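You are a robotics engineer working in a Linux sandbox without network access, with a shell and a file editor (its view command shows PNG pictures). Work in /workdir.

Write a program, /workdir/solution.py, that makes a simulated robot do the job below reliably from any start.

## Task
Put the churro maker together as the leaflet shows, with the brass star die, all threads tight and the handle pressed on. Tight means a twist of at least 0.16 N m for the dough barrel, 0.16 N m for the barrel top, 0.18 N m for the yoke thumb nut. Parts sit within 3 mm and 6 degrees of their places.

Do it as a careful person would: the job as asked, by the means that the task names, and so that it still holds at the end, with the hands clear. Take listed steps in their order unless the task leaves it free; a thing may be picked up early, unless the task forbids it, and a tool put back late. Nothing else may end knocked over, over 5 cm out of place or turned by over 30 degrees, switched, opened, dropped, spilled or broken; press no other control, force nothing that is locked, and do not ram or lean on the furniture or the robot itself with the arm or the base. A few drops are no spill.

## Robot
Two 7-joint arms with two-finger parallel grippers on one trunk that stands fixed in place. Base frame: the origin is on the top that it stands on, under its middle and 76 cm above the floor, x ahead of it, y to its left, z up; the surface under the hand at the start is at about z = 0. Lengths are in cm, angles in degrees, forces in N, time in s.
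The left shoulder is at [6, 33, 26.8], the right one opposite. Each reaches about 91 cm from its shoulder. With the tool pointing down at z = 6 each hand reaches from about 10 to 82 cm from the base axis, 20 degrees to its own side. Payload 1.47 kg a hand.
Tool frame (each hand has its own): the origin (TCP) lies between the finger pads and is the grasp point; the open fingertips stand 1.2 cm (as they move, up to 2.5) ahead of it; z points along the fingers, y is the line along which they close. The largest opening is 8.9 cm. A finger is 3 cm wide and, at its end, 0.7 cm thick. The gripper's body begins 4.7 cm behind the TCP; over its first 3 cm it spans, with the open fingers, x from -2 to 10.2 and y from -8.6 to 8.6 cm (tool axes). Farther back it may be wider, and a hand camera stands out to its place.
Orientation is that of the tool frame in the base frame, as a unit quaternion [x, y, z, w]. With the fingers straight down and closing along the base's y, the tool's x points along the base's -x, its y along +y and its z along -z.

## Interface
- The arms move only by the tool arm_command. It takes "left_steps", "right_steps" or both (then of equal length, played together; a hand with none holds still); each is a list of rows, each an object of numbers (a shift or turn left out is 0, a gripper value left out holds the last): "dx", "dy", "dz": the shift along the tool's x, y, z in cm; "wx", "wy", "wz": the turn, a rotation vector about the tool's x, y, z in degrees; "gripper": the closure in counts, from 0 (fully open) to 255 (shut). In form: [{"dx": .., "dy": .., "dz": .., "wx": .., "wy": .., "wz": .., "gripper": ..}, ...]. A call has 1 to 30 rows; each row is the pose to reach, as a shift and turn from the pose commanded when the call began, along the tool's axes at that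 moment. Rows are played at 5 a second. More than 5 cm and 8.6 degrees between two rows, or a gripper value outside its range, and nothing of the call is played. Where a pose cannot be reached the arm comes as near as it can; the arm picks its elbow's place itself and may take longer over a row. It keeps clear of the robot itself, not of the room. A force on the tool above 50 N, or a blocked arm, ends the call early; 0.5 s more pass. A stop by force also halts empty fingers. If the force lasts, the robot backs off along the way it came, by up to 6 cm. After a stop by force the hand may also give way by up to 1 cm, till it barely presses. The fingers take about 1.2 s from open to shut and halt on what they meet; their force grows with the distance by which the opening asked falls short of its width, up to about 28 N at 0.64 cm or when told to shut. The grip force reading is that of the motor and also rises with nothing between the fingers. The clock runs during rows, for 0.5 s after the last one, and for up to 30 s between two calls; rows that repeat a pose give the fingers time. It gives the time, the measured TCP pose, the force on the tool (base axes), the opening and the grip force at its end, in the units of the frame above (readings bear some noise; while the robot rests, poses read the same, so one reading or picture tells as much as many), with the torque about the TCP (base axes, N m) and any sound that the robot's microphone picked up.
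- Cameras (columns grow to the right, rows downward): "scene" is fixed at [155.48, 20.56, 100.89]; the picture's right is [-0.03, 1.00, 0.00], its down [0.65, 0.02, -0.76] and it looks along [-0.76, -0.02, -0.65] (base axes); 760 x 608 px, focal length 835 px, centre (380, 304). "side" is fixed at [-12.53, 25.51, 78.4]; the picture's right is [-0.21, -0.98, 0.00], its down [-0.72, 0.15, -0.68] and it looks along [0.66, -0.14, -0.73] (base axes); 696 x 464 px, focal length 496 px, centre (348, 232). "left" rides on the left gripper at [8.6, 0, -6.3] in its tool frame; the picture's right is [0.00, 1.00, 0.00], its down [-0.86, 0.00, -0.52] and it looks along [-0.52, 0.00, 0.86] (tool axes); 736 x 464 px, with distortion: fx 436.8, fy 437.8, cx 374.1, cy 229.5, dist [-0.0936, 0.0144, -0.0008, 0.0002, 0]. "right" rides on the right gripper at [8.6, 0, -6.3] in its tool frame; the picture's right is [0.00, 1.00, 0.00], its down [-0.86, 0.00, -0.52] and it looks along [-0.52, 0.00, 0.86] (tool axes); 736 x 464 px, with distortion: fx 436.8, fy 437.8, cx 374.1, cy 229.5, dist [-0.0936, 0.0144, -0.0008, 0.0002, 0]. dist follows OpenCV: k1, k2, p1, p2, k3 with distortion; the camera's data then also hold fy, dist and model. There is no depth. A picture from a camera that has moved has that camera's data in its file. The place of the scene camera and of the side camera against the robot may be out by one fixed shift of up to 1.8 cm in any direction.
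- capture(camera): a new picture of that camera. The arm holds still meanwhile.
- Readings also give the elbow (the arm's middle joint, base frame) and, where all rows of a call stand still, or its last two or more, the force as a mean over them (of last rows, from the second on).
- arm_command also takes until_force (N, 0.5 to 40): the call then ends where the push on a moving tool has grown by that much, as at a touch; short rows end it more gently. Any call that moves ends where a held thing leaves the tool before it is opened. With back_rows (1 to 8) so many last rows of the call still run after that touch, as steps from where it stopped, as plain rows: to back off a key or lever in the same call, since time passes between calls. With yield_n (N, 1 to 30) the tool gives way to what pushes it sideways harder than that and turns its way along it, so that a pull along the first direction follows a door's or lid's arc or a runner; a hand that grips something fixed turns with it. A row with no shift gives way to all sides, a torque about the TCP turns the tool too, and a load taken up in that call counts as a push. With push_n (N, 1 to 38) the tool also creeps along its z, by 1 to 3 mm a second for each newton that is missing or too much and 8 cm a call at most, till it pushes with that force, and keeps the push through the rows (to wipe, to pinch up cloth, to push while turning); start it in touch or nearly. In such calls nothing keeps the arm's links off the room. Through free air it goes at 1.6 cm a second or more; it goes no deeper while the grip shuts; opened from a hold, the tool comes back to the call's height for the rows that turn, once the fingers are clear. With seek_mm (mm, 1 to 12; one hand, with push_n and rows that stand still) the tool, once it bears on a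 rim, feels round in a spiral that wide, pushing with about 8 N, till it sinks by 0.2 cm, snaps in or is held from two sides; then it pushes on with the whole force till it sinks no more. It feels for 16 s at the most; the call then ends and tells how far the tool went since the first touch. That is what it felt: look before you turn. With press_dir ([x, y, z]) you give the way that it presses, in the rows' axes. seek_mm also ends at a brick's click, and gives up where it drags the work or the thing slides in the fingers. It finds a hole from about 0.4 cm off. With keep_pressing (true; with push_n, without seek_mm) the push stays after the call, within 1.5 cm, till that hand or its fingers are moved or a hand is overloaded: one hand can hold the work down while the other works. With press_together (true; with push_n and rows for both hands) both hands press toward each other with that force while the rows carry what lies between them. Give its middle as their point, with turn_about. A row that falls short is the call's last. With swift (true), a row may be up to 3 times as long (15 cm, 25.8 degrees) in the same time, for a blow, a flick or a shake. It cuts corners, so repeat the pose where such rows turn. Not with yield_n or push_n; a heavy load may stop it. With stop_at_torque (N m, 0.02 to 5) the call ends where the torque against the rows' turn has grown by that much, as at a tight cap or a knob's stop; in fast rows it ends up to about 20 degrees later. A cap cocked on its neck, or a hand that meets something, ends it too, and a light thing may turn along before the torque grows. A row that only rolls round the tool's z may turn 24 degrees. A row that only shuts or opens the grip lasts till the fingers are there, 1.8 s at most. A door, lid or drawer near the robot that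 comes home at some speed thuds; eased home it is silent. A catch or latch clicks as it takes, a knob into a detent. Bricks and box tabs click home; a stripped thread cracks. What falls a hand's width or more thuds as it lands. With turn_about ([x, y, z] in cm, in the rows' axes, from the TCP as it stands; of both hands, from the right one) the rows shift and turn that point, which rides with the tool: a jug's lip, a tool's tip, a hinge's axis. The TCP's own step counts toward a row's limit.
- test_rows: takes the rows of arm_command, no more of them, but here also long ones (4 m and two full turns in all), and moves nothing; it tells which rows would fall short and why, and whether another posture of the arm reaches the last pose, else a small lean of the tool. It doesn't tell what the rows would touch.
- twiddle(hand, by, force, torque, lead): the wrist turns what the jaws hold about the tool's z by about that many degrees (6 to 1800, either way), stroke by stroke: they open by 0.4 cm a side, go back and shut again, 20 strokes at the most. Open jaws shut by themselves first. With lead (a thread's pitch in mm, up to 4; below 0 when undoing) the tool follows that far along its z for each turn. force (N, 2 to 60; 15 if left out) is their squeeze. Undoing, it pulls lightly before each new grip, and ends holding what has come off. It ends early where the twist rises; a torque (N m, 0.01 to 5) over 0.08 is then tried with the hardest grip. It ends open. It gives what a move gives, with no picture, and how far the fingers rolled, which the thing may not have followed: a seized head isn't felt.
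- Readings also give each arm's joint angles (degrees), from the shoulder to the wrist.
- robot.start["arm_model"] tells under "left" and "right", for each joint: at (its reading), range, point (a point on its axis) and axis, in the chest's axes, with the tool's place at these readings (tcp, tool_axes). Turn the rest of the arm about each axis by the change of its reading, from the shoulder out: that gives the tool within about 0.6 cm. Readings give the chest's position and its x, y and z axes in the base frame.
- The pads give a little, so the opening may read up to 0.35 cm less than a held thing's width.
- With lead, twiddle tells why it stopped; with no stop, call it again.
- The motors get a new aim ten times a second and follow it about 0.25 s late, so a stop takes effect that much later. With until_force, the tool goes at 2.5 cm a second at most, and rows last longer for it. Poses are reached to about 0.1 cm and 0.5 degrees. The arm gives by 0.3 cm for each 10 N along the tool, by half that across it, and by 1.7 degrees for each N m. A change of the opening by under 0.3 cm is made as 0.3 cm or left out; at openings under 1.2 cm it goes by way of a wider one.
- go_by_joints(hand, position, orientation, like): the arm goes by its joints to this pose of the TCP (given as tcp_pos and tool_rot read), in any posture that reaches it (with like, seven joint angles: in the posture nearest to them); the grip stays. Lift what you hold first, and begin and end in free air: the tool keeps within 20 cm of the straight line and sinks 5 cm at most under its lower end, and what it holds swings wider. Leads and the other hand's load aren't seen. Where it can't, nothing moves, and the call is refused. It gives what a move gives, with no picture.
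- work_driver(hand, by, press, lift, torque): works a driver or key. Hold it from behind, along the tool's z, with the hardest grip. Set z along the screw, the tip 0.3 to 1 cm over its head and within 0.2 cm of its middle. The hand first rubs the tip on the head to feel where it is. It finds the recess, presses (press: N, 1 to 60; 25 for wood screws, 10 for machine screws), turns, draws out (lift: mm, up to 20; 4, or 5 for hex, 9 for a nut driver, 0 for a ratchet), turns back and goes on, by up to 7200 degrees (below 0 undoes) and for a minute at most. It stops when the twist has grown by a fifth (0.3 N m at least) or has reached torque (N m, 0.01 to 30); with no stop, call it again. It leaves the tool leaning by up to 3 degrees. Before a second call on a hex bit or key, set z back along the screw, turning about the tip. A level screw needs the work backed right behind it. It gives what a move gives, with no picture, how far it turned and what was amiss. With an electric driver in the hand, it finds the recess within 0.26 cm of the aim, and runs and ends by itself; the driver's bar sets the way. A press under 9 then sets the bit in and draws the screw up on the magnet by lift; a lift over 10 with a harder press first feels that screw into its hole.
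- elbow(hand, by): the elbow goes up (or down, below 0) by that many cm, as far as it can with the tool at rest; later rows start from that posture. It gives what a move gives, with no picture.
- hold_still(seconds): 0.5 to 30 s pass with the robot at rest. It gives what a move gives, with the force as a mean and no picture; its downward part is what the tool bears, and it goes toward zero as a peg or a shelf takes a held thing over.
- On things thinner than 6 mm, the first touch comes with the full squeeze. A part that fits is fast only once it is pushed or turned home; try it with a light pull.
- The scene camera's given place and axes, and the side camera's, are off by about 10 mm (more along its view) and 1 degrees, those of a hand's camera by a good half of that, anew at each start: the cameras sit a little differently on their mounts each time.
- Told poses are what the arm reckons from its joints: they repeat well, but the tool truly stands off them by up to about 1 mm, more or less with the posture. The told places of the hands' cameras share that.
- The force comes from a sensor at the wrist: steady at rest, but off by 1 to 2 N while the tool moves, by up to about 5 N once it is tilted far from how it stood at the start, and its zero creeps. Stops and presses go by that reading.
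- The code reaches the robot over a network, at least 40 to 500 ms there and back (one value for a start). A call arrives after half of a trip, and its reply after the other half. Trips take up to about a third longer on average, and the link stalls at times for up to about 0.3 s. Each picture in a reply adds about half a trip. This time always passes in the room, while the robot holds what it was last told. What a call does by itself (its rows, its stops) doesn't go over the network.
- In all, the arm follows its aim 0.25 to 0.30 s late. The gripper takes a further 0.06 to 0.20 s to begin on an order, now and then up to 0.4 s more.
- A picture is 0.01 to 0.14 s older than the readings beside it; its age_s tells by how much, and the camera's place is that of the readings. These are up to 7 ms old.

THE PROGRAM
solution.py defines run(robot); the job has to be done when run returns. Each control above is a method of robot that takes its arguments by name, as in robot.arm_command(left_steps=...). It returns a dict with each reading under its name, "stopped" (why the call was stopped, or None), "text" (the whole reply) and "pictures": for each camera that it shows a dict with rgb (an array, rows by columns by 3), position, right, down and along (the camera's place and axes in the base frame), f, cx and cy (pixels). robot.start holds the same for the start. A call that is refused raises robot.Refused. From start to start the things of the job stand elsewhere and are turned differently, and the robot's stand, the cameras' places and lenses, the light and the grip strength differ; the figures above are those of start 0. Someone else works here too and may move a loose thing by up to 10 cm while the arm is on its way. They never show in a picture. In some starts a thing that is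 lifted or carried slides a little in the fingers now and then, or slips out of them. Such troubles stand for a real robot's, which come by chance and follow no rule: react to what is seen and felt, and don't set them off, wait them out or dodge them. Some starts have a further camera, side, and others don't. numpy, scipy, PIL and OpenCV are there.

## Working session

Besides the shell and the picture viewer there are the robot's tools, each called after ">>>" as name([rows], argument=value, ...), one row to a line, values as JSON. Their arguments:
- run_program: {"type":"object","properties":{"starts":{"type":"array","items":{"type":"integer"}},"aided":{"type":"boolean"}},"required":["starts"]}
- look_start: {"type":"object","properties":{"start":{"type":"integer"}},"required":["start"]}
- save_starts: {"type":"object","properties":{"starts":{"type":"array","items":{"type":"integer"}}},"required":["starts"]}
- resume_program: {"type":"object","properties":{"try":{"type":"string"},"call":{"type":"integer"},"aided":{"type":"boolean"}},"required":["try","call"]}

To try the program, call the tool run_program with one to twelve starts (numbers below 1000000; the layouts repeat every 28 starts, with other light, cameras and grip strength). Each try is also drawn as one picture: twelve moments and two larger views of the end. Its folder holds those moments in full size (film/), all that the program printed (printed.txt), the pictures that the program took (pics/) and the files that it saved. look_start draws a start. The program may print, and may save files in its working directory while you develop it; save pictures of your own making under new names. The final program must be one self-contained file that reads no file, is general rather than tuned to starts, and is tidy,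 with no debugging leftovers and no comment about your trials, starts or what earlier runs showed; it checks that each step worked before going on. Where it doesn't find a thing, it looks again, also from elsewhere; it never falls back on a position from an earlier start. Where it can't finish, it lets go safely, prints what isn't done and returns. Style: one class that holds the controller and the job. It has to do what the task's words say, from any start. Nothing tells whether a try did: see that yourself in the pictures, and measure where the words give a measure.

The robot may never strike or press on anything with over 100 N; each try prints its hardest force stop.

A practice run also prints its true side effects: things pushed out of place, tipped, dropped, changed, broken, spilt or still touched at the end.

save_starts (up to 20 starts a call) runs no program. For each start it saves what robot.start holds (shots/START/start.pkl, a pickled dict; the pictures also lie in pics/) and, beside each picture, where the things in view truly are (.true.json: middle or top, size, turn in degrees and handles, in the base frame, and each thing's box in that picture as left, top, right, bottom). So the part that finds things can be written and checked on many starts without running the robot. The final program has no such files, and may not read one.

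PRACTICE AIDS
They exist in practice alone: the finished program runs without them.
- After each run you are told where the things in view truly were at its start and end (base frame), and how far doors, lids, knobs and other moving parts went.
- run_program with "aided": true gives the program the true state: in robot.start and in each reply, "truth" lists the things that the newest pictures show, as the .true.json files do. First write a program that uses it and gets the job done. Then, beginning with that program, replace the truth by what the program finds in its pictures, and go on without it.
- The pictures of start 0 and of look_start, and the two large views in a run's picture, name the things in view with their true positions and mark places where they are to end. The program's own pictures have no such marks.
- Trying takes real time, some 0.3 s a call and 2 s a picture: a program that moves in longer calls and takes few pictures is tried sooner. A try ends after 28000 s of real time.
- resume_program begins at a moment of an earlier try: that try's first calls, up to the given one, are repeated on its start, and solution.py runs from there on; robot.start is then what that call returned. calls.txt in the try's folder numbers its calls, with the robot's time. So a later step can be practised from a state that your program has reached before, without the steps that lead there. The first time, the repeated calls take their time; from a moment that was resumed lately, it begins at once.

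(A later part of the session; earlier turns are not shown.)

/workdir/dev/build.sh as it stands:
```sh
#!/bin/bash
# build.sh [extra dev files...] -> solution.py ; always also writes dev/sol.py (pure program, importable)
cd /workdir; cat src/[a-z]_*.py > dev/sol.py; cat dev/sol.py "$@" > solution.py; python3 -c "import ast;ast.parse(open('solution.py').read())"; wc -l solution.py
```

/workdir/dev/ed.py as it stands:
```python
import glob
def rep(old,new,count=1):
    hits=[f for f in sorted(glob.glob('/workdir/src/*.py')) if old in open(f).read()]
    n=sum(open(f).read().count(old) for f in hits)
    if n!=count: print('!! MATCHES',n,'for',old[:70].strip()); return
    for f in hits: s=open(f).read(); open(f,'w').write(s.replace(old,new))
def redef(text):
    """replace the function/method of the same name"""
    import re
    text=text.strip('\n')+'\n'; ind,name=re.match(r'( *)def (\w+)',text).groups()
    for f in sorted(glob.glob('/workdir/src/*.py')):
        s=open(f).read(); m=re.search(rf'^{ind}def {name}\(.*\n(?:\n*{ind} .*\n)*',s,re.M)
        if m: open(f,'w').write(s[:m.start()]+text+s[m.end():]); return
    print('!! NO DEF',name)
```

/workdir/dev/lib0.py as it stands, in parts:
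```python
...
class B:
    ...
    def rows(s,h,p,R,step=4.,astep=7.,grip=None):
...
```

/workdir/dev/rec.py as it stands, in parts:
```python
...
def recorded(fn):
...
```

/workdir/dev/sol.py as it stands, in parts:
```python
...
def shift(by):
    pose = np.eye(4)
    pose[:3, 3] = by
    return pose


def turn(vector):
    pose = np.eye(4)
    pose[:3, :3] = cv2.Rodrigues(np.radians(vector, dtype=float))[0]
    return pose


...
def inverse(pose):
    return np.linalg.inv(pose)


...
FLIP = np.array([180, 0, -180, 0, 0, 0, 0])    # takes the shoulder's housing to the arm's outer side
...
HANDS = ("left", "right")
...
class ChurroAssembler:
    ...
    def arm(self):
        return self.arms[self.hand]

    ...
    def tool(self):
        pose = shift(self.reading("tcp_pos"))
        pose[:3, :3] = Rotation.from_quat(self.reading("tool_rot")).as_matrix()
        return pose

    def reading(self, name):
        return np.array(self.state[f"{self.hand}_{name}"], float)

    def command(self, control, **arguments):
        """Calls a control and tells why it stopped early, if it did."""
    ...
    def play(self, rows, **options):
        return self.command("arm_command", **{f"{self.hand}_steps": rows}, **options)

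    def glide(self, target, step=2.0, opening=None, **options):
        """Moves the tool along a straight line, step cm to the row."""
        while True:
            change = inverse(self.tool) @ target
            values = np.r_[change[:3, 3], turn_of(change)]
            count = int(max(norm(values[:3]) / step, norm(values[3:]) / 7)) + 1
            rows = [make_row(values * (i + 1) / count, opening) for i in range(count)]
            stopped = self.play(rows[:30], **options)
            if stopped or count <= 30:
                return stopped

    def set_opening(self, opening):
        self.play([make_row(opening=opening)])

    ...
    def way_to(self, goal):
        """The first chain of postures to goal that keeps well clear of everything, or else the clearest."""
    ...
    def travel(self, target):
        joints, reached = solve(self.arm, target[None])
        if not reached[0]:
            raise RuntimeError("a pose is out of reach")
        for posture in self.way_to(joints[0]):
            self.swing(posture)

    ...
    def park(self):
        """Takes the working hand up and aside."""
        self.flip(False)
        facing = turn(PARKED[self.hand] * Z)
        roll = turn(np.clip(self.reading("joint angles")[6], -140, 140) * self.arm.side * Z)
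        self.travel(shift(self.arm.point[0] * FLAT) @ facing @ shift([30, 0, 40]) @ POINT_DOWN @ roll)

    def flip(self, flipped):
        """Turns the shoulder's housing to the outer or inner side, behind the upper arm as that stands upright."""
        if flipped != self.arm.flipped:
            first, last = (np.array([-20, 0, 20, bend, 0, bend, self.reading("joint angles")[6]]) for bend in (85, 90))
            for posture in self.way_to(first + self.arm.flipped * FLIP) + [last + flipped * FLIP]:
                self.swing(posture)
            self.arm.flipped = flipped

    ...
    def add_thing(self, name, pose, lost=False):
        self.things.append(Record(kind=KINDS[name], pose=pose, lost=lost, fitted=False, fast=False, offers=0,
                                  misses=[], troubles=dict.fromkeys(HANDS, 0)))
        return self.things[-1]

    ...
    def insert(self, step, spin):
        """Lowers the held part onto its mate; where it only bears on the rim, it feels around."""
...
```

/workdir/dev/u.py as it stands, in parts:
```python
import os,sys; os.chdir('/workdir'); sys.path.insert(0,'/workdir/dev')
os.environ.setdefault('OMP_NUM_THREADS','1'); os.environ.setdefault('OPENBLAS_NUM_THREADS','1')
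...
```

```bash
cd /workdir && cat src/g_survey.py; cat dev/rec.py dev/trace.py dev/sum.sh dev/lg.sh; ls runs | tail -15
```

```text
    # ------------------------------------------------------------ finding the things

    def add_thing(self, name, pose, lost=False):
        self.things.append(Record(kind=KINDS[name], pose=pose, lost=lost, fitted=False, fast=False, offers=0,
                                  misses=[], troubles=dict.fromkeys(HANDS, 0)))
        return self.things[-1]

    def named(self, name):
        return [thing for thing in self.things if thing.kind.name == name]

    def circle(self, point, away):
        """Views of a point from about that far away, with the hand rolled to three sides."""
        facing = shift(point) @ turn(heading(point - self.arm.point[0]) * Z)
        rolls = np.array([-115, 0, 115]) * (1 if self.reading("joint angles")[6] * self.arm.side < 0 else -1)
        choices = np.array(list(product((0, 4, 9, 16, 24), (0, 15, 30, 45, -15, -30), (0, -30, 30))))
        views = []
        for roll in rolls:
            tools = np.array([facing @ turn(-lean * Y) @ shift((away + more) * Z) @ POINT_DOWN @ turn((roll + off) * Z)
                              for more, lean, off in choices])
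            costs = self.ease_of(tools, 1.5)[1] + abs(choices) @ [0.06, 0.02, 0.005]
            if self.travel_to_any(tools, costs) is not None:
                views.append(self.look())
        return views

    def scout(self, points, most):
        """Looks at points on the table from above till each has been seen from two places."""
        middle = points.mean(0)
        offsets = np.linspace(-0.7, 0.7, 5) * max(norm(points - middle).max(), 16)
        tools = np.array([shift([middle[0] + x, middle[1] + y, 32]) @ turn(a * Z) @ turn(-lean * Y) @ POINT_DOWN
                          for x, y, a, lean in product(offsets, offsets, range(0, 360, 40), (10, 28))])
        joints, costs = self.ease_of(tools, 2)
        eyes = (tools @ CAMERA)[:, :3, 3]
        x, y, depth = apply(inverse(tools @ CAMERA), points).transpose(2, 0, 1)
        steep = unit(eyes[:, None] - points)[..., 2]
        worth = (abs(x) < 0.75 * depth) * (y > -0.46 * depth) * (y < 0.22 * depth) * ramp(steep, 0.5, 0.85)
        views, wanted = [], np.full(len(points), 2.0)
        while len(views) < most and (len(views) < 3 or wanted.mean() > 0.25):
            gain = np.minimum(worth, wanted) @ (1 + wanted)
            best = self.travel_to_any(tools, 0.2 * (costs + self.effort(joints)) - gain / (gain.max() + 1))
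            if best is None:
                break
            views.append(self.look())
            wanted = np.maximum(wanted - worth[best], 0)
            costs[norm(eyes - eyes[best]) < 9] = np.inf
        return views

    def calibrate(self):
        """Finds how the hand's camera truly sits, by rolling it about the line of sight to the stand."""
        mount = self.mounts[self.hand] = np.eye(4)
        for away in (30, 36):
            views, poses, screens = [], [], self.solids(self.stand)
            for view in self.circle(self.stand.pose[:3, 3], away):
                found = search(self.stand.kind, [view], self.stand.pose[:3, 3], 14, tries=2, blur=1.5)
                guesses = [(pose, LEVEL) for _, pose in found + [scan(STAND, self.stand.pose, view, 3)]]
                sureness, pose = best_fit(STAND, guesses, [view], screens)
                if sureness > 0.3:
                    views.append(view)
                    poses.append(pose)
            if len(views) > 1:
                self.move(self.stand, fit_mount(mount, views, poses, screens))
            if len(views) > 2 and score(STAND, self.stand.pose, views, self.solids(self.stand), doubt=0.1) > LIKELY:
                return views
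        del self.mounts[self.hand]
        raise RuntimeError("the stand isn't found")

    def calibrate_closely(self, views, away=14):
        """Adds nearer views of the stand, which tell a shift of the camera from a turn."""
        views += self.circle(self.stand.pose[:3, 3], away)
        self.move(self.stand, refine(STAND, self.stand.pose, views, LEVEL, (12, 8, 5, 3, 2, 2, 2),
                                     self.solids(self.stand), self.mounts[self.hand]))

    def find_stand(self, overviews):
        """Goes to see each place where the fixed cameras may show the stand, and corrects their places."""
        self.stand = self.add_thing("stand", np.eye(4))
        fits = [(*fit, view) for view in overviews
                for fit in search(self.stand.kind, [view], 45 * X, 70, tries=5, blur=1.5)]
        for _, self.stand.pose, _ in sorted(fits, key=lambda fit: -fit[0]):
            with suppress(*self.mishaps):
                views = self.calibrate()
                for _, pose, view in fits:
                    if norm((self.stand.pose - pose)[:3, 3]) < self.stand.kind.size:
                        view.told = shift((self.stand.pose - pose)[:3, 3]) @ view.told
                return views
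        raise RuntimeError("the stand isn't found")

    def find_leaflet(self, overviews, views):
        """Finds the leaflet, standing or fallen, so that the arms can keep clear of it."""
        kind, both, fits = KINDS["leaflet"], overviews + views, []
        for turns, group in product((kind.usual, kind.unusual), [[view] for view in overviews] + [views]):
            found = search(kind, group, self.stand.pose[:3, 3], 65, self.solids(), turns, 10, blur=2)
            for (_, pose), some in product(found[:3], (both, views)):
                pose = refine(LEAFLET, pose, some, LEVEL, (25, 18, 12, 8, 5, 12, 8, 5, 3, 3, 2))
                scores = (score(LEAFLET, pose, overviews, blur=3, doubt=0.1), score(LEAFLET_PLAN, pose, both, blur=3),
                          score(LEAFLET, pose, views, blur=1.5, doubt=0.1))
                fits.append((np.mean(scores), pose))
        sureness, pose = max(fits, key=lambda fit: fit[0], default=(0, None))
        if sureness > LIKELY:
            forwards = [(shift(by * pose[:3, 2] * FLAT) @ pose, LEVEL) for by in (0, 1, 2)]    # off its printed lines
            self.add_thing("leaflet", best_fit(LEAFLET, forwards, views)[1])
            self.unseen_height = BOARD_TOP + PLUNGER.height
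            if overlaps(YOKE, self.stand.pose @ shift(STAND.height * Z), [(kind.hull, pose)]):
                raise LookupError("the leaflet lies over the stand")
        return sureness > LIKELY

    def find_holders(self, views):
        for board, (solid, place, covers), *signs in product(self.named("board"), HOLDERS, (-1, 1), (-1, 1)):
            pose = board.pose @ shift([*np.multiply(place, signs), BOARD_TOP])
            covered = any(norm((thing.pose - pose)[:2, 3]) < 0.8 for thing in self.things if thing.kind.name in covers)
            chosen = best_views(views, pose[:3, 3], solid.radius, 4)
            if covered or best_fit(solid, [(pose, [0.1, 0.1, 0.03, 0.1, 0.1, 0.1])], chosen, self.solids())[0] > SURE:
                self.fixtures.append((solid, pose))

    def survey(self):
        """Finds the stand, the leaflet, the boards and all parts."""
        for self.hand in HANDS:
            self.glide(shift(max(36 - self.tool[2, 3], 0) * Z) @ self.tool, 3.0)
        for self.hand in HANDS[::-1]:
            self.park()
        overviews = [make_view(self.robot.capture(camera=camera)["pictures"][camera])
                     for camera in self.robot.start["pictures"] if camera not in HANDS]
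        views = self.find_stand(overviews)
        middle = self.stand.pose[:3, 3]
        for span in (42, 65):
            views += self.scout(disc(middle, span, 6), 3)
            if self.find_leaflet(overviews, views):
                break
        for _, pose in search(KINDS["board"], views + overviews, middle, 50, tries=6, wanted=2, blur=1.5)[:2]:
            around = np.array(list(product(np.linspace(-16, 16, 7), np.linspace(-23, 23, 9), [1])))
            views += self.scout(apply(pose, around), 4)
        self.calibrate_closely(views, 21)
        for sureness, pose in search(KINDS["board"], views, middle, 50, tries=6, wanted=2)[:2]:
            if sureness > LIKELY:
                self.add_thing("board", pose)
        for name in list(KINDS)[3:]:
            count = max(sum(step.name == name for step in STEPS), 1)
            found = search(KINDS[name], views, middle, 58, self.solids(), wanted=count)
            for sureness, pose in (found + [(0, self.stand.pose)] * count)[:count]:
                self.add_thing(name, pose, lost=sureness < 0.25)
        self.find_holders(views)
        self.unseen_height = 0.0
        for thing in self.things:
            if thing.lost:
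                self.seek(thing, 60)
        self.calibrate_closely(views[:3] + views[-3:])

    def move(self, thing, pose):
        """Notes a thing's new pose; the stand, whose two ends look alike, takes along what is on it."""
        if thing is self.stand:
            pose = pose @ turn(180 * (pose[:, 0] @ thing.pose[:, 0] < 0) * Z)
            for rider in [other for other in self.things if other is not thing and self.is_on_stand(other)]:
                rider.pose = pose @ inverse(thing.pose) @ rider.pose
        thing.pose, thing.lost = pose, False

    def is_on_stand(self, thing):
        return (abs(inverse(self.stand.pose) @ thing.pose)[:2, 3] < [9, 6.5]).all() and not thing.lost

    def is_in_sight(self, thing, views):
        """Whether enough of a thing would show in these views to tell where it is."""
        return sum(trace(thing.kind.solid, thing.pose, view, self.solids(thing)).share for view in views) > 0.3

    def refit_stand(self, views):
        """Corrects the stand's pose by the views, if they show it about where it was."""
        poses = [self.stand.pose] + [scan(STAND, self.stand.pose, view, 3)[1] for view in views[-2:]]
        sureness, pose = best_fit(STAND, [(pose, [0.3, 0.3, 0.01, 0.03, 0.03, 2]) for pose in poses], views,
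                                  self.solids(self.stand))
        if sureness > LIKELY:
            self.move(self.stand, shift(pose[:3, 3] * FLAT) @ turn(heading(pose[:, 0]) * Z))
        return sureness > LIKELY

    def search_near(self, thing, views, span, tries):
        """The best fit of a thing around where it was last: on the table, or on any level of the stand."""
        kind, middle, screens = thing.kind, apply(thing.pose, thing.kind.spot), self.solids(thing)
        turns = kind.usual + kind.unusual
        found = search(kind, views, middle, span, screens, turns, tries)
        if thing is not self.stand and norm((thing.pose - self.stand.pose)[:2, 3]) < span + 5:
            for floor in {round(apply(thing.pose, kind.solid.cloud)[:, 2].min(), 1), *STAND_FLOORS}:
                if all(sureness < SURE for sureness, _ in found):
                    raised = Record(**{**vars(kind), "floors": [floor]})
                    found += search(raised, views, self.stand.pose[:3, 3], 11, screens, turns, 2)
        return max(found, key=lambda fit: fit[0], default=(0, thing.pose))

    def seek(self, thing, span):
        """Looks for a lost thing within span of where it was last."""
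        self.unseen_height = 2 * thing.kind.solid.radius
        try:
            self.glide(shift(max(self.unseen_height + 4 - self.tool[2, 3], 0) * Z) @ self.tool)
            views = self.scout(disc(thing.pose[:3, 3], span, span / 6), span // 5)
        finally:
            self.unseen_height = 0.0
        sureness, pose = self.search_near(thing, views, span, span // 2)
        if sureness > 0.25:
            self.move(thing, pose)

    def inspect(self, thing):
        """Measures a thing's pose from close by, and tells how sure it is that the thing is there."""
        solid = thing.kind.solid
        centre = apply(thing.pose, solid.centre)
        top = apply(thing.pose, solid.cloud)[:, 2].max()
        views = self.circle(centre * FLAT + max(top - 3, centre[2]) * Z, 9 + min(solid.radius, 5))
        if norm((thing.pose - self.stand.pose)[:2, 3]) < 10:
            self.refit_stand(views)
        screens = self.solids(thing)
        guesses = [(pose, thing.kind.slack) for pose in (thing.pose, self.search_near(thing, views, 11, 3)[1])]
        sureness, pose = best_fit(solid, guesses, views, screens)
        if tilt_of(pose) < 10:
            guesses = [(levelled(pose, solid.centre), [1, 1, 0.3, 0.01, 0.01, 5]), (pose, thing.kind.slack)]
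            sureness, pose = best_fit(solid, guesses, views, screens)
        thing.lost = sureness < LIKELY
        if not thing.lost:
            self.move(thing, pose)
            self.check_neighbours(thing, views)
        return sureness

    def check_neighbours(self, thing, views):
        """Follows loose things close by that no longer lie where they were."""
        for other in self.things:
            near = norm((other.pose - thing.pose)[:2, 3]) < 22
            if near and other is not thing and other.kind.slack is LOOSE and not other.fitted:
                if best_fit(other.kind.solid, [(other.pose, LEVEL)], views, self.solids(other))[0] < LIKELY:
                    sureness, pose = self.search_near(other, views, 11, 1)
                    if sureness > 0.4:
                        self.move(other, pose)

    def locate(self, thing):
        """Finds a thing's exact pose; unless it is where it was or plainly seen, it searches ever more widely."""
        if not self.held:
            self.set_opening(FULL_OPENING)
        last, was_lost = thing.pose, thing.lost
        sureness, pose = self.inspect(thing), thing.pose
        moved = was_lost or norm(apply(pose - last, thing.kind.solid.centre)) > 1.5
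        for span in (16, 35, 60):
            if sureness > (SURE if moved else LIKELY):
                break
            self.move(thing, last)
            thing.lost = moved = True
            self.seek(thing, span)
            if not thing.lost:
                sureness, pose = max((sureness, pose), (self.inspect(thing), thing.pose), key=lambda fit: fit[0])
        if sureness < LIKELY:
            raise LookupError(f"the {thing.kind.name} isn't found")
        self.move(thing, pose)


# ======================= DEV HARNESS (not part of the program)
import pickle as _pk, sys as _sys, time as _time, traceback as _tb
class Recorder:
    def __init__(s,robot):
        s.robot=robot; s.start=robot.start; s.Refused=robot.Refused; s.log=[('start',{},s.pack(robot.start))]; s.truth={}; s.upd(robot.start); s.t0=_time.time(); s.clock=0; s.part=0; s.size=0; s.n=0
    def upd(s,o):
        T={}
        for t in o.get('truth') or []: T.setdefault(t['name'],[]).append(t)
        s.truth.update(T)
    def pack(s,o):
        o=dict(o); o['pictures']={k:dict(p,rgb=cv2.imencode('.png',np.ascontiguousarray(p['rgb']))[1]) for k,p in (o.get('pictures') or {}).items()}; return o
    def __getattr__(s,name):
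        def call(**k):
            s.n+=1
            try: o=getattr(s.robot,name)(**k)
            except s.Refused as e: s.log.append((name,k,str(e))); print(f'  #{s.n} REFUSED',name,e); raise
            s.log.append((name,k,s.pack(o))); s.upd(o); s.clock=o.get('clock',s.clock)
            if name=='capture':
                s.size+=1; print(f'  #{s.n} capture',k['camera'])
                if s.size>=35: s.save()
            else:
                h=k.get('hand') or ('left' if 'left_steps' in k else 'right'); heard=[l for l in o['text'].split('\n') if 'heard' in l or 'short' in l]
                print(f"  #{s.n} {name[:3]} {h[0]} t{s.clock:.0f} p{o[h+'_tcp_pos']} q{[round(a) for a in o[h+'_joint angles']]} F{o[h+'_contact_force']} Tz{o[h+'_torque'][2]} w{o[h+'_opening']}/{o[h+'_finger_force']}".replace(', ',','),(o['stopped'] or '')[:32],*heard)
            return o
        return call
    def save(s):
        _pk.dump(s.log,open(f'rec{s.part:02d}.pkl','wb')); s.log=[]; s.part+=1; s.size=0
def recorded(fn):
    def run(robot):
        np.set_printoptions(precision=2,suppress=True,linewidth=190)
        out=_sys.stdout; _sys.stdout=open('log.txt','w',buffering=1); r=Recorder(robot)
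        try: fn(r)
        except Exception: _tb.print_exc(file=_sys.stdout)
        finally:
            r.save(); print('END sim',round(r.clock),'real',round(_time.time()-r.t0),'cpu',round(_time.process_time()),'calls',r.n); _sys.stdout.close(); _sys.stdout=out
            print(''.join([l[:130] for l in open('log.txt') if l[0] not in ' @X' and 'in place' not in l][-2:]))
    return run
_TN={'stand':'churro maker stand','leaflet':'churro maker leaflet','plain die':'plain die','drip saucer':'drip saucer','yoke':'two-armed yoke','thumb nut':'yoke thumb nut','star die':'star die','gasket':'die gasket','barrel':'dough barrel','plunger':'dough plunger','barrel top':'barrel top','handle':'cross handle','board':' board'}
def _err(c,kind,pose):
    L=[t for n,l in c.robot.truth.items() if n.endswith(_TN[kind.name]) for t in l]; p=apply(pose,kind.solid.centre); s=f'{kind.name} at{p} tilt{tilt_of(pose):.1f}'
    if c.stand and norm((pose-c.stand.pose)[:2,3])<10: s+=f' rel{(inverse(c.stand.pose)@pose)[:3,3]}'
    if not L: return s
    t=min(L,key=lambda t:norm(p-t['centre'])); return s+f" err{p-t['centre']} ttilt{t['tilt']}"
_S=[]
def _hook():
    C=ChurroAssembler; G=globals()
    def wrapm(name,after):
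        f=getattr(C,name)
        def g(c,*a,**k):
            n=len(_S); r=f(c,*a,**k); t=after(c,r,*a)
            print(f'@{c.robot.n} t{c.robot.clock:.0f} {name}:',t,np.array(_S[n:][:12]))
            c.robot.log.append(('state',dict(what=name,n=c.robot.n,hand=c.hand,mounts={h:m.copy() for h,m in c.mounts.items()},held=c.held and(c.held.thing.kind.name,c.held.pose.copy()),fixtures=[([h[0] for h in HOLDERS].index(s) if False else next(i for i,h in enumerate(HOLDERS) if h[0] is s),p) for s,p in c.fixtures[3:]],things=[dict(vars(t),kind=t.kind.name,pose=t.pose.copy()) for t in c.things]),''))
            return r
        setattr(C,name,g)
    def wrapf(name,get):
        f=G[name]
        def g(*a,**k): r=f(*a,**k); _S.append(get(r)); return r
        G[name]=g
    wrapf('best_fit',lambda r:r[0]); wrapf('search',lambda r:r[0][0] if r else -1)
    wrapm('survey',lambda c,r:f'fix{len(c.fixtures)-3} '+''.join(f'\n S {_err(c,t.kind,t.pose)} {"LOST"*bool(t.lost)}' for t in c.things)+f'\n S {np.array(_S[-42:-24])}')
    wrapm('calibrate_closely',lambda c,r,*v:f'{c.mounts[c.hand][:3,3]} {turn_of(c.mounts[c.hand])} '+_err(c,c.stand.kind,c.stand.pose))
    wrapm('inspect',lambda c,r,t:f'={r:.2f} '+_err(c,t.kind,t.pose)+' LOST'*bool(t.lost))
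    wrapm('seek',lambda c,r,t,s:f'{s} '+_err(c,t.kind,t.pose)+' LOST'*bool(t.lost))
    wrapm('plan',lambda c,r,t,*s:'NONE' if np.isinf(r.cost) else f'{r.hand}{" FLIP"*r.flipped} cost{r.cost:.2f} lean{180-tilt_of(r.grasp):.0f}/{180-tilt_of(t.pose@r.grasp):.0f} g{r.grasp[:3,3]} {"seat" if r.goal.is_seat else r.goal.pose[:3,3]}')
    wrapm('reach_for',lambda c,r,t,*a:_err(c,t.kind,t.pose))
    wrapm('refit_held',lambda c,r,v:f'{c.held.pose[:3,3]} ax{np.degrees(c.held.pose[:2,2])} '+_err(c,c.held.thing.kind,c.tool@c.held.pose))
    wrapm('line_up',lambda c,r,s,*a:f'seat{r[:2,3]} off{(r-c.seat(s,0))[:2,3]}')
    wrapm('insert',lambda c,r,s,*a:f'{r} z{(c.tool@c.held.pose)[2,3]:.2f}')
    wrapm('screw',lambda c,r,t,s:t.fast); wrapm('press_on',lambda c,r,t,s:t.fast); wrapm('centre_on',lambda c,r,t,s:''); wrapm('put_down',lambda c,r,p:''); wrapm('recover',lambda c,r:''); wrapm('do_step',lambda c,r,*s:'')
_hook()
run=recorded(run)
#!/bin/bash
for d in /workdir/runs/$1*; do echo -n "${d##*start}: "; awk '{ if (match($0,/^ *[#@][0-9]+/)) n=substr($1,2)+0 } /^Trying|^Giving|^Traceback|REFUSED/{ s=$0; sub(/Trying again: (the )?/,"",s); sub(/ out of the fingers/,"",s); sub(/Not fitted.*/,"",s); if (s!=l) printf "%d %s ",n,substr(s,1,60); else printf "+ "; l=s } /heard/{ s=$0; sub(/.*heard: /,"",s); printf "(%d %s) ",n,substr(s,1,5) } /put_down:/{printf "%d down ",n} /LOST/&&!/^ S/{printf "%d LOST ",n} /insert: False/{printf "%d NOINS ",n} /screw: False/{printf "%d NOSCREW ",n} /press_on/{printf "%d press ",n}' $d/log.txt; echo; done
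#!/bin/bash
# lg.sh run from to [c]: compact log between call numbers; c = with calls
awk -v a=$2 -v b=$3 -v c=$4 '{ if (match($0,/^ *[#@][0-9]+/)) {n=substr($1,2)+0}; if (n>=a && n<=b && (c || $1!~/^#/) && $0!~/capture|^ S|^  *0\./) print }' /workdir/runs/$1/log.txt | sed -E 's/ +/ /g; s/\[ /[/g; s/ \]/]/g; s/\(left hand\)|\(right hand\)//; s/ q\[[^]]*\]//; s/ \[\]$//; s/([^0-9])0\./\1./g; s/ t[0-9]+ / /; s/stopped in//' | cut -c1-150 | sed -E "s/ at\[[^]]*\]//; s/ tilt.0 / /; s/ ttilt0//; s/refit_held/held/" | grep -vE "do_step|recover|reach_for|in place" | uniq -f1
025_start246
025_start248
025_start249
025_start251
026_start230
026_start236
026_start250
026_start252
026_start268
026_start274
026_start277
026_start278
026_start296
026_start324
027_start296
```

```bash
cd /workdir && cut -c1-150 runs/027_start296/log.txt | head -70; echo; grep -n -B3 -A12 "FLIP" runs/026_start278/log.txt | grep -v "^--" | cut -c1-170 | head -90
```

```text
  #1 arm l t1 p[34.17,61.44,36.01] q[7,-21,-42,110,-14,86,148] F[-0.2,0.0,0.0] Tz-0.01 w8.87/0.0 
  #2 arm r t3 p[66.51,-32.97,35.99] q[17,34,-32,52,18,98,172] F[0.0,0.0,-0.5] Tz0.01 w8.87/0.0 
  #3 go_ r t5 p[20.97,-58.99,39.93] q[-60,-32,0,118,0,94,140] F[-0.4,0.0,0.1] Tz-0.01 w8.87/0.1 
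  #4 go_ l t7 p[35.95,32.93,39.94] q[1,-32,0,118,0,94,140] F[0.1,0.1,-0.4] Tz0.0 w8.87/0.0 
  #5 arm l t8 p[35.98,32.98,39.95] q[1,-32,0,118,0,94,140] F[0.2,-0.1,-0.4] Tz0.0 w8.87/0.2 
  #6 go_ l t9 p[56.52,33.0,43.83] q[-17,0,17,85,0,85,140] F[0.1,-0.3,0.0] Tz-0.01 w8.87/0.0 
  #7 go_ l t13 p[53.13,32.99,39.17] q[-16,0,16,90,0,90,140] F[0.2,-0.7,-0.4] Tz0.0 w8.87/0.0 
  #8 go_ l t18 p[79.47,28.23,9.04] q[170,-48,-156,84,-79,38,115] F[0.3,0.3,-0.1] Tz-0.02 w8.87/0.0 
  #9 elb l t19 p[79.48,28.24,9.05] q[170,-48,-156,84,-79,38,115] F[0.1,-0.2,-0.4] Tz0.0 w8.87/0.0 
  #0 el clock: 18.8 chest axes: [[1.0, 0.0, 0.0], [0.0, 1.0, 0.0], [0.0, 0.0, 1.0]] [31.01 35.1  42.68]
  #10 arm l t20 p[80.16,28.62,8.37] q[167,-52,-151,81,-83,41,115] F[0.5,0.5,-0.1] Tz-0.03 w8.87/0.1 
  #11 elb l t21 p[80.14,28.57,8.32] q[171,-50,-157,82,-79,38,114] F[0.2,0.3,-0.3] Tz-0.02 w8.87/0.1 
  #0 el clock: 21.1 chest axes: [[1.0, 0.0, 0.0], [0.0, 1.0, 0.0], [0.0, 0.0, 1.0]] [31.59 35.08 41.9 ]
  #12 arm l t22 p[80.67,29.02,7.53] q[168,-53,-152,80,-83,40,115] F[0.3,0.0,-0.1] Tz0.01 w8.87/0.2 
  #13 elb l t23 p[80.64,28.95,7.54] q[172,-51,-159,80,-78,36,114] F[0.7,0.1,-0.2] Tz0.01 w8.87/0.1 
  #0 el clock: 23.3 chest axes: [[1.0, 0.0, 0.0], [0.0, 1.0, 0.0], [0.0, 0.0, 1.0]] [31.9 34.8 41.3]
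  #14 arm l t25 p[81.38,29.36,6.79] q[168,-55,-152,78,-83,40,114] F[0.1,0.2,0.2] Tz-0.03 w8.87/0.0 
  #15 elb l t26 p[81.37,29.32,6.79] q[171,-54,-158,78,-79,37,113] F[0.3,0.0,-0.2] Tz0.0 w8.87/0.1 
  #0 el clock: 25.7 chest axes: [[1.0, 0.0, 0.0], [0.0, 1.0, 0.0], [0.0, 0.0, 1.0]] [32.5  35.11 40.3 ]
  #16 arm l t27 p[81.9,29.66,5.95] q[168,-57,-153,76,-83,39,113] F[0.2,0.2,-0.3] Tz-0.03 w8.87/0.0 
  #17 arm l t29 p[79.45,28.26,9.01] q[162,-52,-142,84,-89,45,116] F[0.3,-0.2,-0.3] Tz0.01 w8.87/0.1 
  #18 go_ l t31 p[56.47,33.07,43.82] q[148,0,-148,85,0,85,116] F[0.0,0.2,-0.3] Tz0.0 w8.87/0.0 
  #19 go_ l t35 p[53.06,32.99,39.17] q[146,0,-146,90,0,90,116] F[0.2,-0.3,0.7] Tz-0.01 w8.87/0.1 
  #20 go_ l t39 p[56.48,32.98,43.82] q[144,0,-144,85,0,85,117] F[-0.1,0.1,0.0] Tz-0.01 w8.87/0.1 
  #21 go_ l t40 p[53.08,33.01,39.11] q[142,0,-142,90,0,90,116] F[0.3,-0.3,-0.6] Tz0.01 w8.87/0.0 
  #22 go_ l t45 p[78.26,15.47,7.64] q[170,-51,-152,88,38,12,-79] F[-0.1,-0.2,0.4] Tz0.03 w8.87/0.0 
  #23 elb l t46 p[78.25,15.47,7.62] q[170,-51,-152,88,38,12,-79] F[-0.1,-0.2,0.3] Tz0.03 w8.87/0.0 
  #0 el clock: 46.0 chest axes: [[1.0, 0.0, 0.0], [0.0, 1.0, 0.0], [0.0, 0.0, 1.0]] [31.82 34.9  41.62]
  #24 arm l t47 p[78.83,14.95,6.89] q[169,-54,-149,86,30,11,-72] F[0.0,-0.3,0.4] Tz0.02 w8.87/0.1 
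  #25 elb l t48 p[78.83,14.91,6.9] q[172,-53,-154,85,39,13,-78] F[0.0,-0.3,0.2] Tz0.02 w8.87/0.0 
  #0 el clock: 48.5 chest axes: [[1.0, 0.0, 0.0], [0.0, 1.0, 0.0], [0.0, 0.0, 1.0]] [32.3  34.1  40.81]
  #26 arm l t50 p[79.32,14.38,6.18] q[172,-55,-152,84,34,11,-76] F[-0.2,-0.1,0.1] Tz0.03 w8.87/0.0 
  #27 elb l t51 p[79.31,14.39,6.17] q[172,-55,-152,84,34,11,-76] F[-0.2,-0.1,0.1] Tz0.02 w8.87/0.0 
  #0 el clock: 50.8 chest axes: [[1.0, 0.0, 0.0], [0.0, 1.0, 0.0], [0.0, 0.0, 1.0]] [32.79 34.4  39.69]
  #28 arm l t52 p[79.8,13.84,5.33] q[170,-58,-149,82,26,10,-70] F[0.2,-0.4,0.1] Tz0.03 w8.87/0.1 
  #29 elb l t53 p[79.84,13.94,5.38] q[174,-57,-154,81,37,12,-77] F[0.0,0.0,0.3] Tz0.0 w8.87/0.0 
  #0 el clock: 53.3 chest axes: [[1.0, 0.0, 0.0], [0.0, 1.0, 0.0], [0.0, 0.0, 1.0]] [33.2  33.5  39.01]
  #30 arm l t55 p[80.29,13.31,4.64] q[173,-60,-152,79,29,12,-71] F[0.2,-0.2,0.1] Tz0.0 w8.87/0.1 
  #31 arm l t56 p[78.29,15.36,7.67] q[166,-53,-146,89,25,10,-69] F[-0.1,-0.1,0.0] Tz0.01 w8.87/0.1 
  #32 go_ l t59 p[56.45,33.06,43.8] q[149,0,-149,85,0,85,-69] F[0.5,-0.1,-0.3] Tz-0.01 w8.87/0.1 
  #33 go_ l t63 p[53.1,33.0,39.21] q[146,0,-147,90,0,90,-69] F[0.3,-0.2,0.2] Tz-0.01 w8.87/0.1 
  #34 go_ l t67 p[36.0,33.04,39.95] q[-1,-32,0,118,0,94,-70] F[0.1,-0.1,0.0] Tz-0.01 w8.87/0.0 
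END sim 67 real 62 cpu 1 calls 34

357-@304 t405 inspect: =0.78 thumb nut at[46.63  2.09  8.73] tilt0.0 rel[-6.2  -0.01  7.63] err[ 0.03 -0.11  0.03] ttilt0 [0.75 0.07 0.01 0.63 0.78 0.78 0.76]
358-@304 t405 do_step:  [0.58 0.74 0.74 0.71 0.71 0.76 0.56 0.71 0.53 0.73 0.07 0.65]
359-The thumb nut is in place.
360:@304 t405 plan: left FLIP cost4.56 lean15/18 g[-0.36  0.36  3.53] seat []
361-  #305 go_ l t409 p[53.13,33.02,39.18] q[0,0,0,90,0,90,114] F[0.1,0.1,-0.1] Tz0.01 w8.88/0.0 
362-  #306 go_ l t413 p[53.12,32.94,39.16] q[0,0,0,90,0,90,114] F[0.1,0.3,0.2] Tz0.0 w8.88/0.1 
363-  #307 arm l t414 p[53.12,32.94,39.16] q[0,0,0,90,0,90,114] F[0.1,0.3,0.2] Tz0.0 w8.88/0.0 
364-  #308 go_ l t418 p[69.6,19.78,18.99] q[147,-29,-131,107,-44,28,145] F[-0.4,-0.1,0.3] Tz0.01 w8.88/0.0 
365-  #309 capture left
366-  #310 hol r t419 p[20.99,-59.02,39.99] q[-55,-32,-3,118,-2,94,-138] F[-0.2,0.2,-0.2] Tz0.0 w8.88/0.1 
367-  #311 capture left
368-  #312 go_ l t423 p[69.58,19.79,19.02] q[168,-22,-155,110,-20,22,14] F[-0.1,0.1,0.5] Tz0.0 w8.88/0.0 
369-  #313 capture left
370-  #314 hol r t424 p[20.99,-59.01,39.99] q[-55,-32,-3,118,-2,94,-138] F[-0.1,0.1,-0.1] Tz0.0 w8.88/0.1 
371-  #315 capture left
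372-  #316 go_ l t427 p[69.59,19.83,19.04] q[166,-22,-153,109,-22,22,-100] F[0.1,0.0,0.6] Tz0.0 w8.88/0.0 
374-  #318 hol r t428 p[20.99,-59.01,39.99] q[-55,-32,-3,118,-2,94,-138] F[-0.2,0.1,-0.2] Tz-0.01 w8.88/0.1 
375-  #319 capture left
376-@319 t428 inspect: =0.78 thumb nut at[79.13 17.81  2.15] tilt0.0 err[ 0.03 -0.09  0.15] ttilt0 [0.63 0.78 0.78 0.77]
377:@319 t428 plan: left FLIP cost4.59 lean15/15 g[-0.49  0.13  3.53] seat []
378-  #320 go_ l t433 p[77.3,18.28,9.9] q[172,-54,-149,70,-31,50,13] F[0.0,0.0,0.3] Tz0.01 w8.88/0.0 
379-  #321 capture left
380-  #322 hol r t434 p[20.99,-59.01,39.99] q[-55,-32,-3,118,-2,94,-138] F[-0.2,-0.1,-0.2] Tz0.0 w8.88/0.0 
381-  #323 capture left
382-  #324 arm l t435 p[77.53,18.31,8.94] q[168,-57,-142,69,-39,51,16] F[0.4,-0.1,0.3] Tz0.01 w3.8/0.1 
383-  #325 arm l t439 p[78.6,17.9,4.56] q[168,-66,-137,63,-48,52,18] F[0.1,0.1,0.3] Tz0.01 w3.8/0.1 
384-@325 t439 reach_for: thumb nut at[79.15 17.85  2.15] tilt0.0 err[ 0.05 -0.05  0.15] ttilt0 [0.67]
385-  #326 arm l t440 p[78.6,17.91,4.55] q[168,-66,-137,63,-48,52,18] F[0.1,0.2,0.4] Tz0.0 w2.48/22.2 
386-  #327 arm l t442 p[78.59,17.94,7.02] q[168,-64,-136,63,-47,54,18] F[0.2,-0.3,-0.2] Tz0.01 w2.48/22.6 
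387-  #328 go_ l t444 p[53.15,33.01,39.2] q[159,0,-158,90,0,90,18] F[0.2,0.0,-0.5] Tz0.01 w2.48/23.1 
388-  #329 go_ l t448 p[53.15,32.96,39.22] q[159,0,-158,90,0,90,18] F[0.1,-0.2,-0.4] Tz0.0 w2.48/22.4 
389-  #330 REFUSED go_by_joints it found no way there; nothing moved
1041-@894 t1272 inspect: =0.73 barrel top at[49.9   7.36 18.88] tilt0.0 rel[-0.06 -0.01 17.78] err[-0.   -0.04 -0.02] ttilt0 [0.7  0.23 0.57 0.73 0.73]
1042-@894 t1272 do_step:  [0.65 0.8  0.8  0.53 0.8  0.67 0.76 0.66 0.66 0.13 0.32 0.25]
1043-The barrel top is in place.
1044:@894 t1272 plan: left FLIP cost3.93 lean0/3 g[0.   0.   2.95] seat []
1045-  #895 go_ l t1279 p[53.11,33.03,39.2] q[7,0,-7,90,0,90,-114] F[-0.1,-0.3,1.0] Tz0.02 w8.88/0.1 
1046-  #896 go_ l t1283 p[53.11,32.94,39.07] q[7,0,-7,90,0,90,-114] F[0.2,-0.6,1.0] Tz0.0 w8.88/0.0 
1047-  #897 arm l t1284 p[53.12,32.94,39.07] q[7,0,-7,90,0,90,-114] F[0.2,-0.6,1.2] Tz0.0 w8.88/0.0 
1048-  #898 go_ l t1287 p[65.58,36.15,15.9] q[149,-33,-144,90,-20,64,-102] F[0.0,-0.2,0.8] Tz0.01 w8.88/0.0 
1049-  #899 capture left
1050-  #900 hol r t1288 p[20.93,-59.03,39.92] q[-54,-32,-4,118,-2,94,-138] F[0.1,0.4,-0.3] Tz-0.01 w8.88/0.1 
1051-  #901 capture left
1052-  #902 go_ l t1292 p[65.61,36.11,15.93] q[158,-30,-156,90,-14,62,8] F[-0.1,-0.2,0.7] Tz0.0 w8.88/0.1 
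1053-  #903 capture left
1054-  #904 hol r t1293 p[20.93,-59.03,39.92] q[-54,-32,-4,118,-2,94,-138] F[0.1,0.3,-0.4] Tz-0.02 w8.88/0.1 
1055-  #905 capture left
1056-  #906 go_ l t1296 p[65.57,36.1,15.9] q[160,-29,-159,91,-11,62,122] F[0.0,-0.2,1.1] Tz0.01 w8.88/0.1 
```

```bash
cd /workdir && cat > /tmp/e1.py <<'EOF'
import sys; sys.path.insert(0,'/workdir/dev')
from ed import *
rep('''        while True:
            change = inverse(self.tool) @ target
''','''        most = 3 if self.arm.flipped else 30
        while True:
            if self.arm.flipped:    # rows then let the elbow sink
                self.command("elbow", hand=self.hand, by=3)
            change = inverse(self.tool) @ target
''')
rep('''            stopped = self.play(rows[:30], **options)
            if stopped or count <= 30:''','''            stopped = self.play(rows[:most], **options)
            if stopped or count <= most:''')
rep('''            first, last = (np.array([-20, 0, 20, bend, 0, bend, self.reading("joint angles")[6]]) for bend in (85, 90))
            for posture in self.way_to(first + self.arm.flipped * FLIP) + [last + flipped * FLIP]:
''','''            first, last = ([-20, -15, 20, 70 if outer else 100, 0, 95, self.reading("joint angles")[6]] + outer * FLIP
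                           for outer in (not flipped, flipped))
            for posture in self.way_to(first) + [last]:
''')
EOF
python3 /tmp/e1.py; cat > dev/x_flip.py <<'EOF'

def run(robot):
    c=ChurroAssembler(robot); c.unseen_height=0.
    for c.hand in HANDS: c.glide(shift(max(36-c.tool[2,3],0)*Z)@c.tool,3.0)
    for c.hand in HANDS[::-1]: c.park()
    c.add_thing('leaflet',shift([38.57,27.36,.6])@turn(45.5*Z)@turn(60*X)); c.set_opening(8.9)
    for T in np.array([[[0.40544, 0.70851, 0.57761, 79.49], [0.67576, -0.65783, 0.33258, 28.25], [0.61561, 0.25549, -0.74549, 9.09], [0.0, 0.0, 0.0, 1.0]], [[0.49881, -0.71001, 0.49706, 78.27], [-0.50107, -0.70419, -0.50304, 15.45], [0.70719, 0.00186, -0.70702, 7.64], [0.0, 0.0, 0.0, 1.0]]]):
        c.flip(True); c.travel(T)
        c.glide(T@shift(4.2*Z),.35,until_force=4)
        c.glide(T,1.0); c.flip(False)
    c.park()
run=recorded(run)
EOF
dev/build.sh dev/rec.py dev/x_flip.py
```

```text
1893 solution.py
```

>>> run_program(starts=[296], aided=true)

```text
start 296: the program ran to its end; ended at 70 s after 44 calls; force stops 0; side effects: none; picture: runs/028_start296/film.png
truly, at the start (base frame, cm): churro maker stand middle [54.9, 0.3, 4.4], turned 58.0 degrees; drip saucer middle [36.9, -12.1, 1.7], turned 48.0 degrees; two-armed yoke middle [24.3, -25.7, 0.9], turned -43.0 degrees; star die middle [35.5, -23.5, 2.5], turned 38.0 degrees; die gasket middle [30.1, -19.5, 1.9], turned 48.0 degrees; dough plunger middle [86.5, 32.7, 1.1], turned -10.0 degrees; yoke thumb nut middle [81.6, 12.1, 1.1], turned -129.0 degrees; yoke thumb nut middle [71.4, 41.7, 1.1], turned -1.0 degrees; dough barrel middle [57.1, 28.9, 3.6], turned 31.0 degrees; barrel top middle [74.0, 12.6, 2.0], turned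 40.0 degrees; cross handle middle [67.9, 18.6, 2.0], turned -109.0 degrees; plain die middle [44.3, -18.8, 2.6], turned 48.0 degrees; churro maker leaflet middle [31.5, 33.4, 13.3], turned 45.0 degrees; churro die board middle [32.8, -15.1, 1.2], turned 48.0 degrees
truly, at the end (base frame, cm): churro maker stand middle [54.9, 0.3, 4.4], turned 58.0 degrees; drip saucer middle [36.9, -12.1, 1.7], turned 48.0 degrees; two-armed yoke middle [24.3, -25.7, 0.9], turned -43.0 degrees; star die middle [35.5, -23.5, 2.5], turned 38.0 degrees; die gasket middle [30.1, -19.5, 1.9], turned 48.0 degrees; dough plunger middle [86.5, 32.7, 1.1], turned -10.0 degrees; yoke thumb nut middle [81.6, 12.1, 1.1], turned -129.0 degrees; yoke thumb nut middle [71.4, 41.7, 1.1], turned -1.0 degrees; dough barrel middle [57.1, 28.9, 3.6], turned 31.0 degrees; barrel top middle [74.0, 12.6, 2.0], turned 40.0 degrees; cross handle middle [67.9, 18.6, 2.0], turned -109.0 degrees; churro maker leaflet middle [31.6, 33.3, 13.3], turned 46.0 degrees
END sim 70 real 64 cpu 1 calls 44
```

```bash
cd /workdir && cut -c1-130 runs/028_start296/log.txt | head -70
```

```text
  #1 arm l t1 p[34.19,61.45,36.0] q[7,-21,-42,110,-14,86,148] F[-0.1,-0.1,0.2] Tz0.0 w8.87/0.0 
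  #2 arm r t3 p[66.51,-33.01,35.98] q[17,34,-32,52,18,98,172] F[0.1,-0.2,-0.3] Tz0.01 w8.87/0.0 
  #3 go_ r t5 p[20.95,-58.94,39.93] q[-60,-32,0,118,0,94,140] F[-0.1,0.0,0.0] Tz-0.01 w8.87/0.1 
  #4 go_ l t7 p[35.96,32.97,39.95] q[1,-32,0,118,0,94,140] F[0.3,0.0,-0.4] Tz-0.01 w8.87/0.0 
  #5 arm l t8 p[35.99,33.02,39.97] q[1,-32,0,118,0,94,140] F[0.2,0.0,-0.3] Tz-0.01 w8.87/0.0 
  #6 go_ l t9 p[44.78,32.07,41.85] q[-19,-15,19,100,0,95,141] F[0.1,-0.2,0.1] Tz-0.01 w8.87/0.2 
  #7 go_ l t13 p[59.49,34.81,40.57] q[153,-16,-151,70,-3,95,142] F[-0.1,0.0,0.3] Tz0.0 w8.87/0.0 
  #8 go_ l t16 p[79.54,28.22,9.09] q[170,-49,-155,84,-80,39,115] F[0.5,0.1,-0.3] Tz0.0 w8.87/0.1 
  #9 elb l t17 p[79.53,28.22,9.11] q[170,-49,-155,84,-80,39,115] F[0.4,-0.1,-0.4] Tz0.01 w8.87/0.1 
  #10 arm l t18 p[80.0,28.59,8.32] q[167,-51,-151,82,-83,40,115] F[0.4,0.1,-0.2] Tz0.0 w8.87/0.1 
  #11 elb l t19 p[80.0,28.55,8.34] q[171,-50,-157,82,-79,37,115] F[0.4,0.1,-0.3] Tz0.0 w8.87/0.1 
  #12 arm l t20 p[80.63,28.86,7.63] q[168,-53,-152,80,-82,40,114] F[0.3,0.4,0.1] Tz-0.02 w8.87/0.0 
  #13 elb l t21 p[80.61,28.89,7.62] q[171,-51,-158,80,-78,37,114] F[0.2,0.0,-0.1] Tz0.01 w8.87/0.1 
  #14 arm l t22 p[81.19,29.29,6.88] q[169,-54,-154,78,-82,39,114] F[0.4,-0.5,-0.2] Tz0.05 w8.87/0.0 
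  #15 elb l t24 p[81.2,29.24,6.93] q[175,-52,-164,79,-74,34,113] F[0.5,0.1,-0.3] Tz0.0 w8.87/0.1 
  #16 arm l t25 p[81.72,29.54,6.27] q[172,-55,-158,76,-79,37,113] F[0.2,0.2,0.1] Tz-0.02 w8.87/0.0 
  #17 elb l t26 p[81.73,29.52,6.2] q[172,-55,-159,76,-79,37,113] F[0.5,0.2,-0.2] Tz0.0 w8.87/0.0 
  #18 arm l t26 p[81.94,29.61,6.02] q[172,-56,-158,76,-79,36,113] F[0.1,-0.1,-0.1] Tz0.0 w8.87/0.1 
  #19 elb l t28 p[81.92,29.67,5.99] q[175,-54,-164,76,-75,34,112] F[0.3,0.2,-0.3] Tz-0.01 w8.87/0.0 
  #20 arm l t29 p[80.38,28.81,7.79] q[172,-51,-159,81,-78,36,114] F[0.3,0.0,-0.5] Tz0.0 w8.87/0.1 
  #21 elb l t30 p[80.43,28.84,7.83] q[172,-51,-159,81,-78,36,114] F[0.3,0.2,-0.4] Tz-0.01 w8.87/0.2 
  #22 arm l t31 p[79.46,28.28,9.04] q[169,-48,-154,84,-81,38,116] F[0.3,0.2,-0.3] Tz-0.02 w8.87/0.0 
  #23 go_ l t33 p[59.47,34.81,40.55] q[150,-16,-147,70,-4,95,118] F[0.0,-0.5,-0.4] Tz-0.01 w8.87/0.0 
  #24 go_ l t37 p[44.8,32.06,41.86] q[-19,-15,19,100,0,95,116] F[0.0,-0.2,0.1] Tz0.0 w8.87/0.1 
  #25 go_ l t38 p[44.81,32.07,41.88] q[-19,-15,19,100,0,95,116] F[-0.1,-0.3,0.0] Tz-0.01 w8.87/0.1 
  #26 go_ l t42 p[59.53,34.78,40.56] q[152,-16,-149,70,-3,95,118] F[0.2,-0.4,-0.4] Tz0.0 w8.87/0.1 
  #27 go_ l t47 p[78.27,15.43,7.65] q[171,-51,-153,88,39,13,-78] F[-0.1,-0.3,-0.3] Tz0.05 w8.87/0.0 
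  #28 elb l t48 p[78.29,15.46,7.67] q[171,-51,-153,87,39,13,-78] F[-0.1,-0.5,0.2] Tz0.05 w8.87/0.1 
  #29 arm l t49 p[78.76,14.95,7.01] q[170,-53,-151,86,33,12,-74] F[0.1,-0.4,0.3] Tz0.02 w8.87/0.1 
  #30 elb l t50 p[78.73,14.95,6.99] q[173,-52,-155,85,41,13,-80] F[0.0,-0.1,-0.1] Tz0.0 w8.87/0.1 
  #31 arm l t52 p[79.25,14.47,6.33] q[172,-55,-152,84,37,12,-77] F[0.1,0.4,0.7] Tz-0.04 w8.87/0.1 
  #32 elb l t52 p[79.26,14.52,6.25] q[172,-55,-152,84,37,12,-77] F[0.0,-0.5,0.3] Tz0.04 w8.87/0.1 
  #33 arm l t54 p[79.75,14.01,5.6] q[171,-57,-150,82,31,11,-73] F[-0.3,-0.3,0.6] Tz0.05 w8.87/0.0 
  #34 elb l t55 p[79.72,14.0,5.56] q[171,-57,-150,82,31,11,-73] F[-0.2,-0.1,0.6] Tz0.02 w8.87/0.0 
  #35 arm l t56 p[80.2,13.49,4.91] q[171,-60,-149,80,24,11,-68] F[0.2,-0.7,0.0] Tz0.03 w8.87/0.1 
  #36 elb l t57 p[80.19,13.53,4.9] q[174,-58,-153,80,34,12,-75] F[0.0,-0.6,0.5] Tz0.04 w8.87/0.0 
  #37 arm l t58 p[80.39,13.32,4.68] q[175,-59,-154,79,34,12,-74] F[0.2,-0.4,0.5] Tz0.03 w8.87/0.1 
  #38 elb l t59 p[80.37,13.3,4.64] q[175,-59,-154,79,34,12,-74] F[-0.1,-0.3,0.4] Tz0.04 w8.87/0.0 
  #39 arm l t60 p[79.05,14.59,6.51] q[168,-56,-148,86,27,10,-71] F[0.2,-0.1,0.2] Tz0.01 w8.87/0.2 
  #40 elb l t61 p[79.08,14.62,6.49] q[173,-54,-153,84,39,12,-79] F[-0.1,0.0,-0.1] Tz0.01 w8.87/0.0 
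  #41 arm l t62 p[78.28,15.4,7.64] q[170,-52,-151,88,35,12,-76] F[0.0,-0.3,0.2] Tz0.03 w8.87/0.1 
  #42 go_ l t65 p[59.45,34.84,40.59] q[151,-16,-148,70,-3,95,-74] F[0.2,-0.4,-0.2] Tz-0.01 w8.87/0.1 
  #43 go_ l t69 p[44.78,32.14,41.86] q[-18,-15,18,100,0,95,-76] F[0.1,-0.3,0.1] Tz-0.01 w8.87/0.1 
  #44 go_ l t70 p[36.0,32.98,39.95] q[1,-32,-1,118,0,94,-75] F[0.2,-0.2,0.3] Tz-0.01 w8.87/0.0 
END sim 70 real 64 cpu 1 calls 44
```

```bash
cd /workdir && dev/build.sh dev/rec.py dev/trace.py && df -h . | tail -1 && du -sh runs
```

```text
1915 solution.py
/dev/vda        252G   17G   65G  21% /
15G	runs
```

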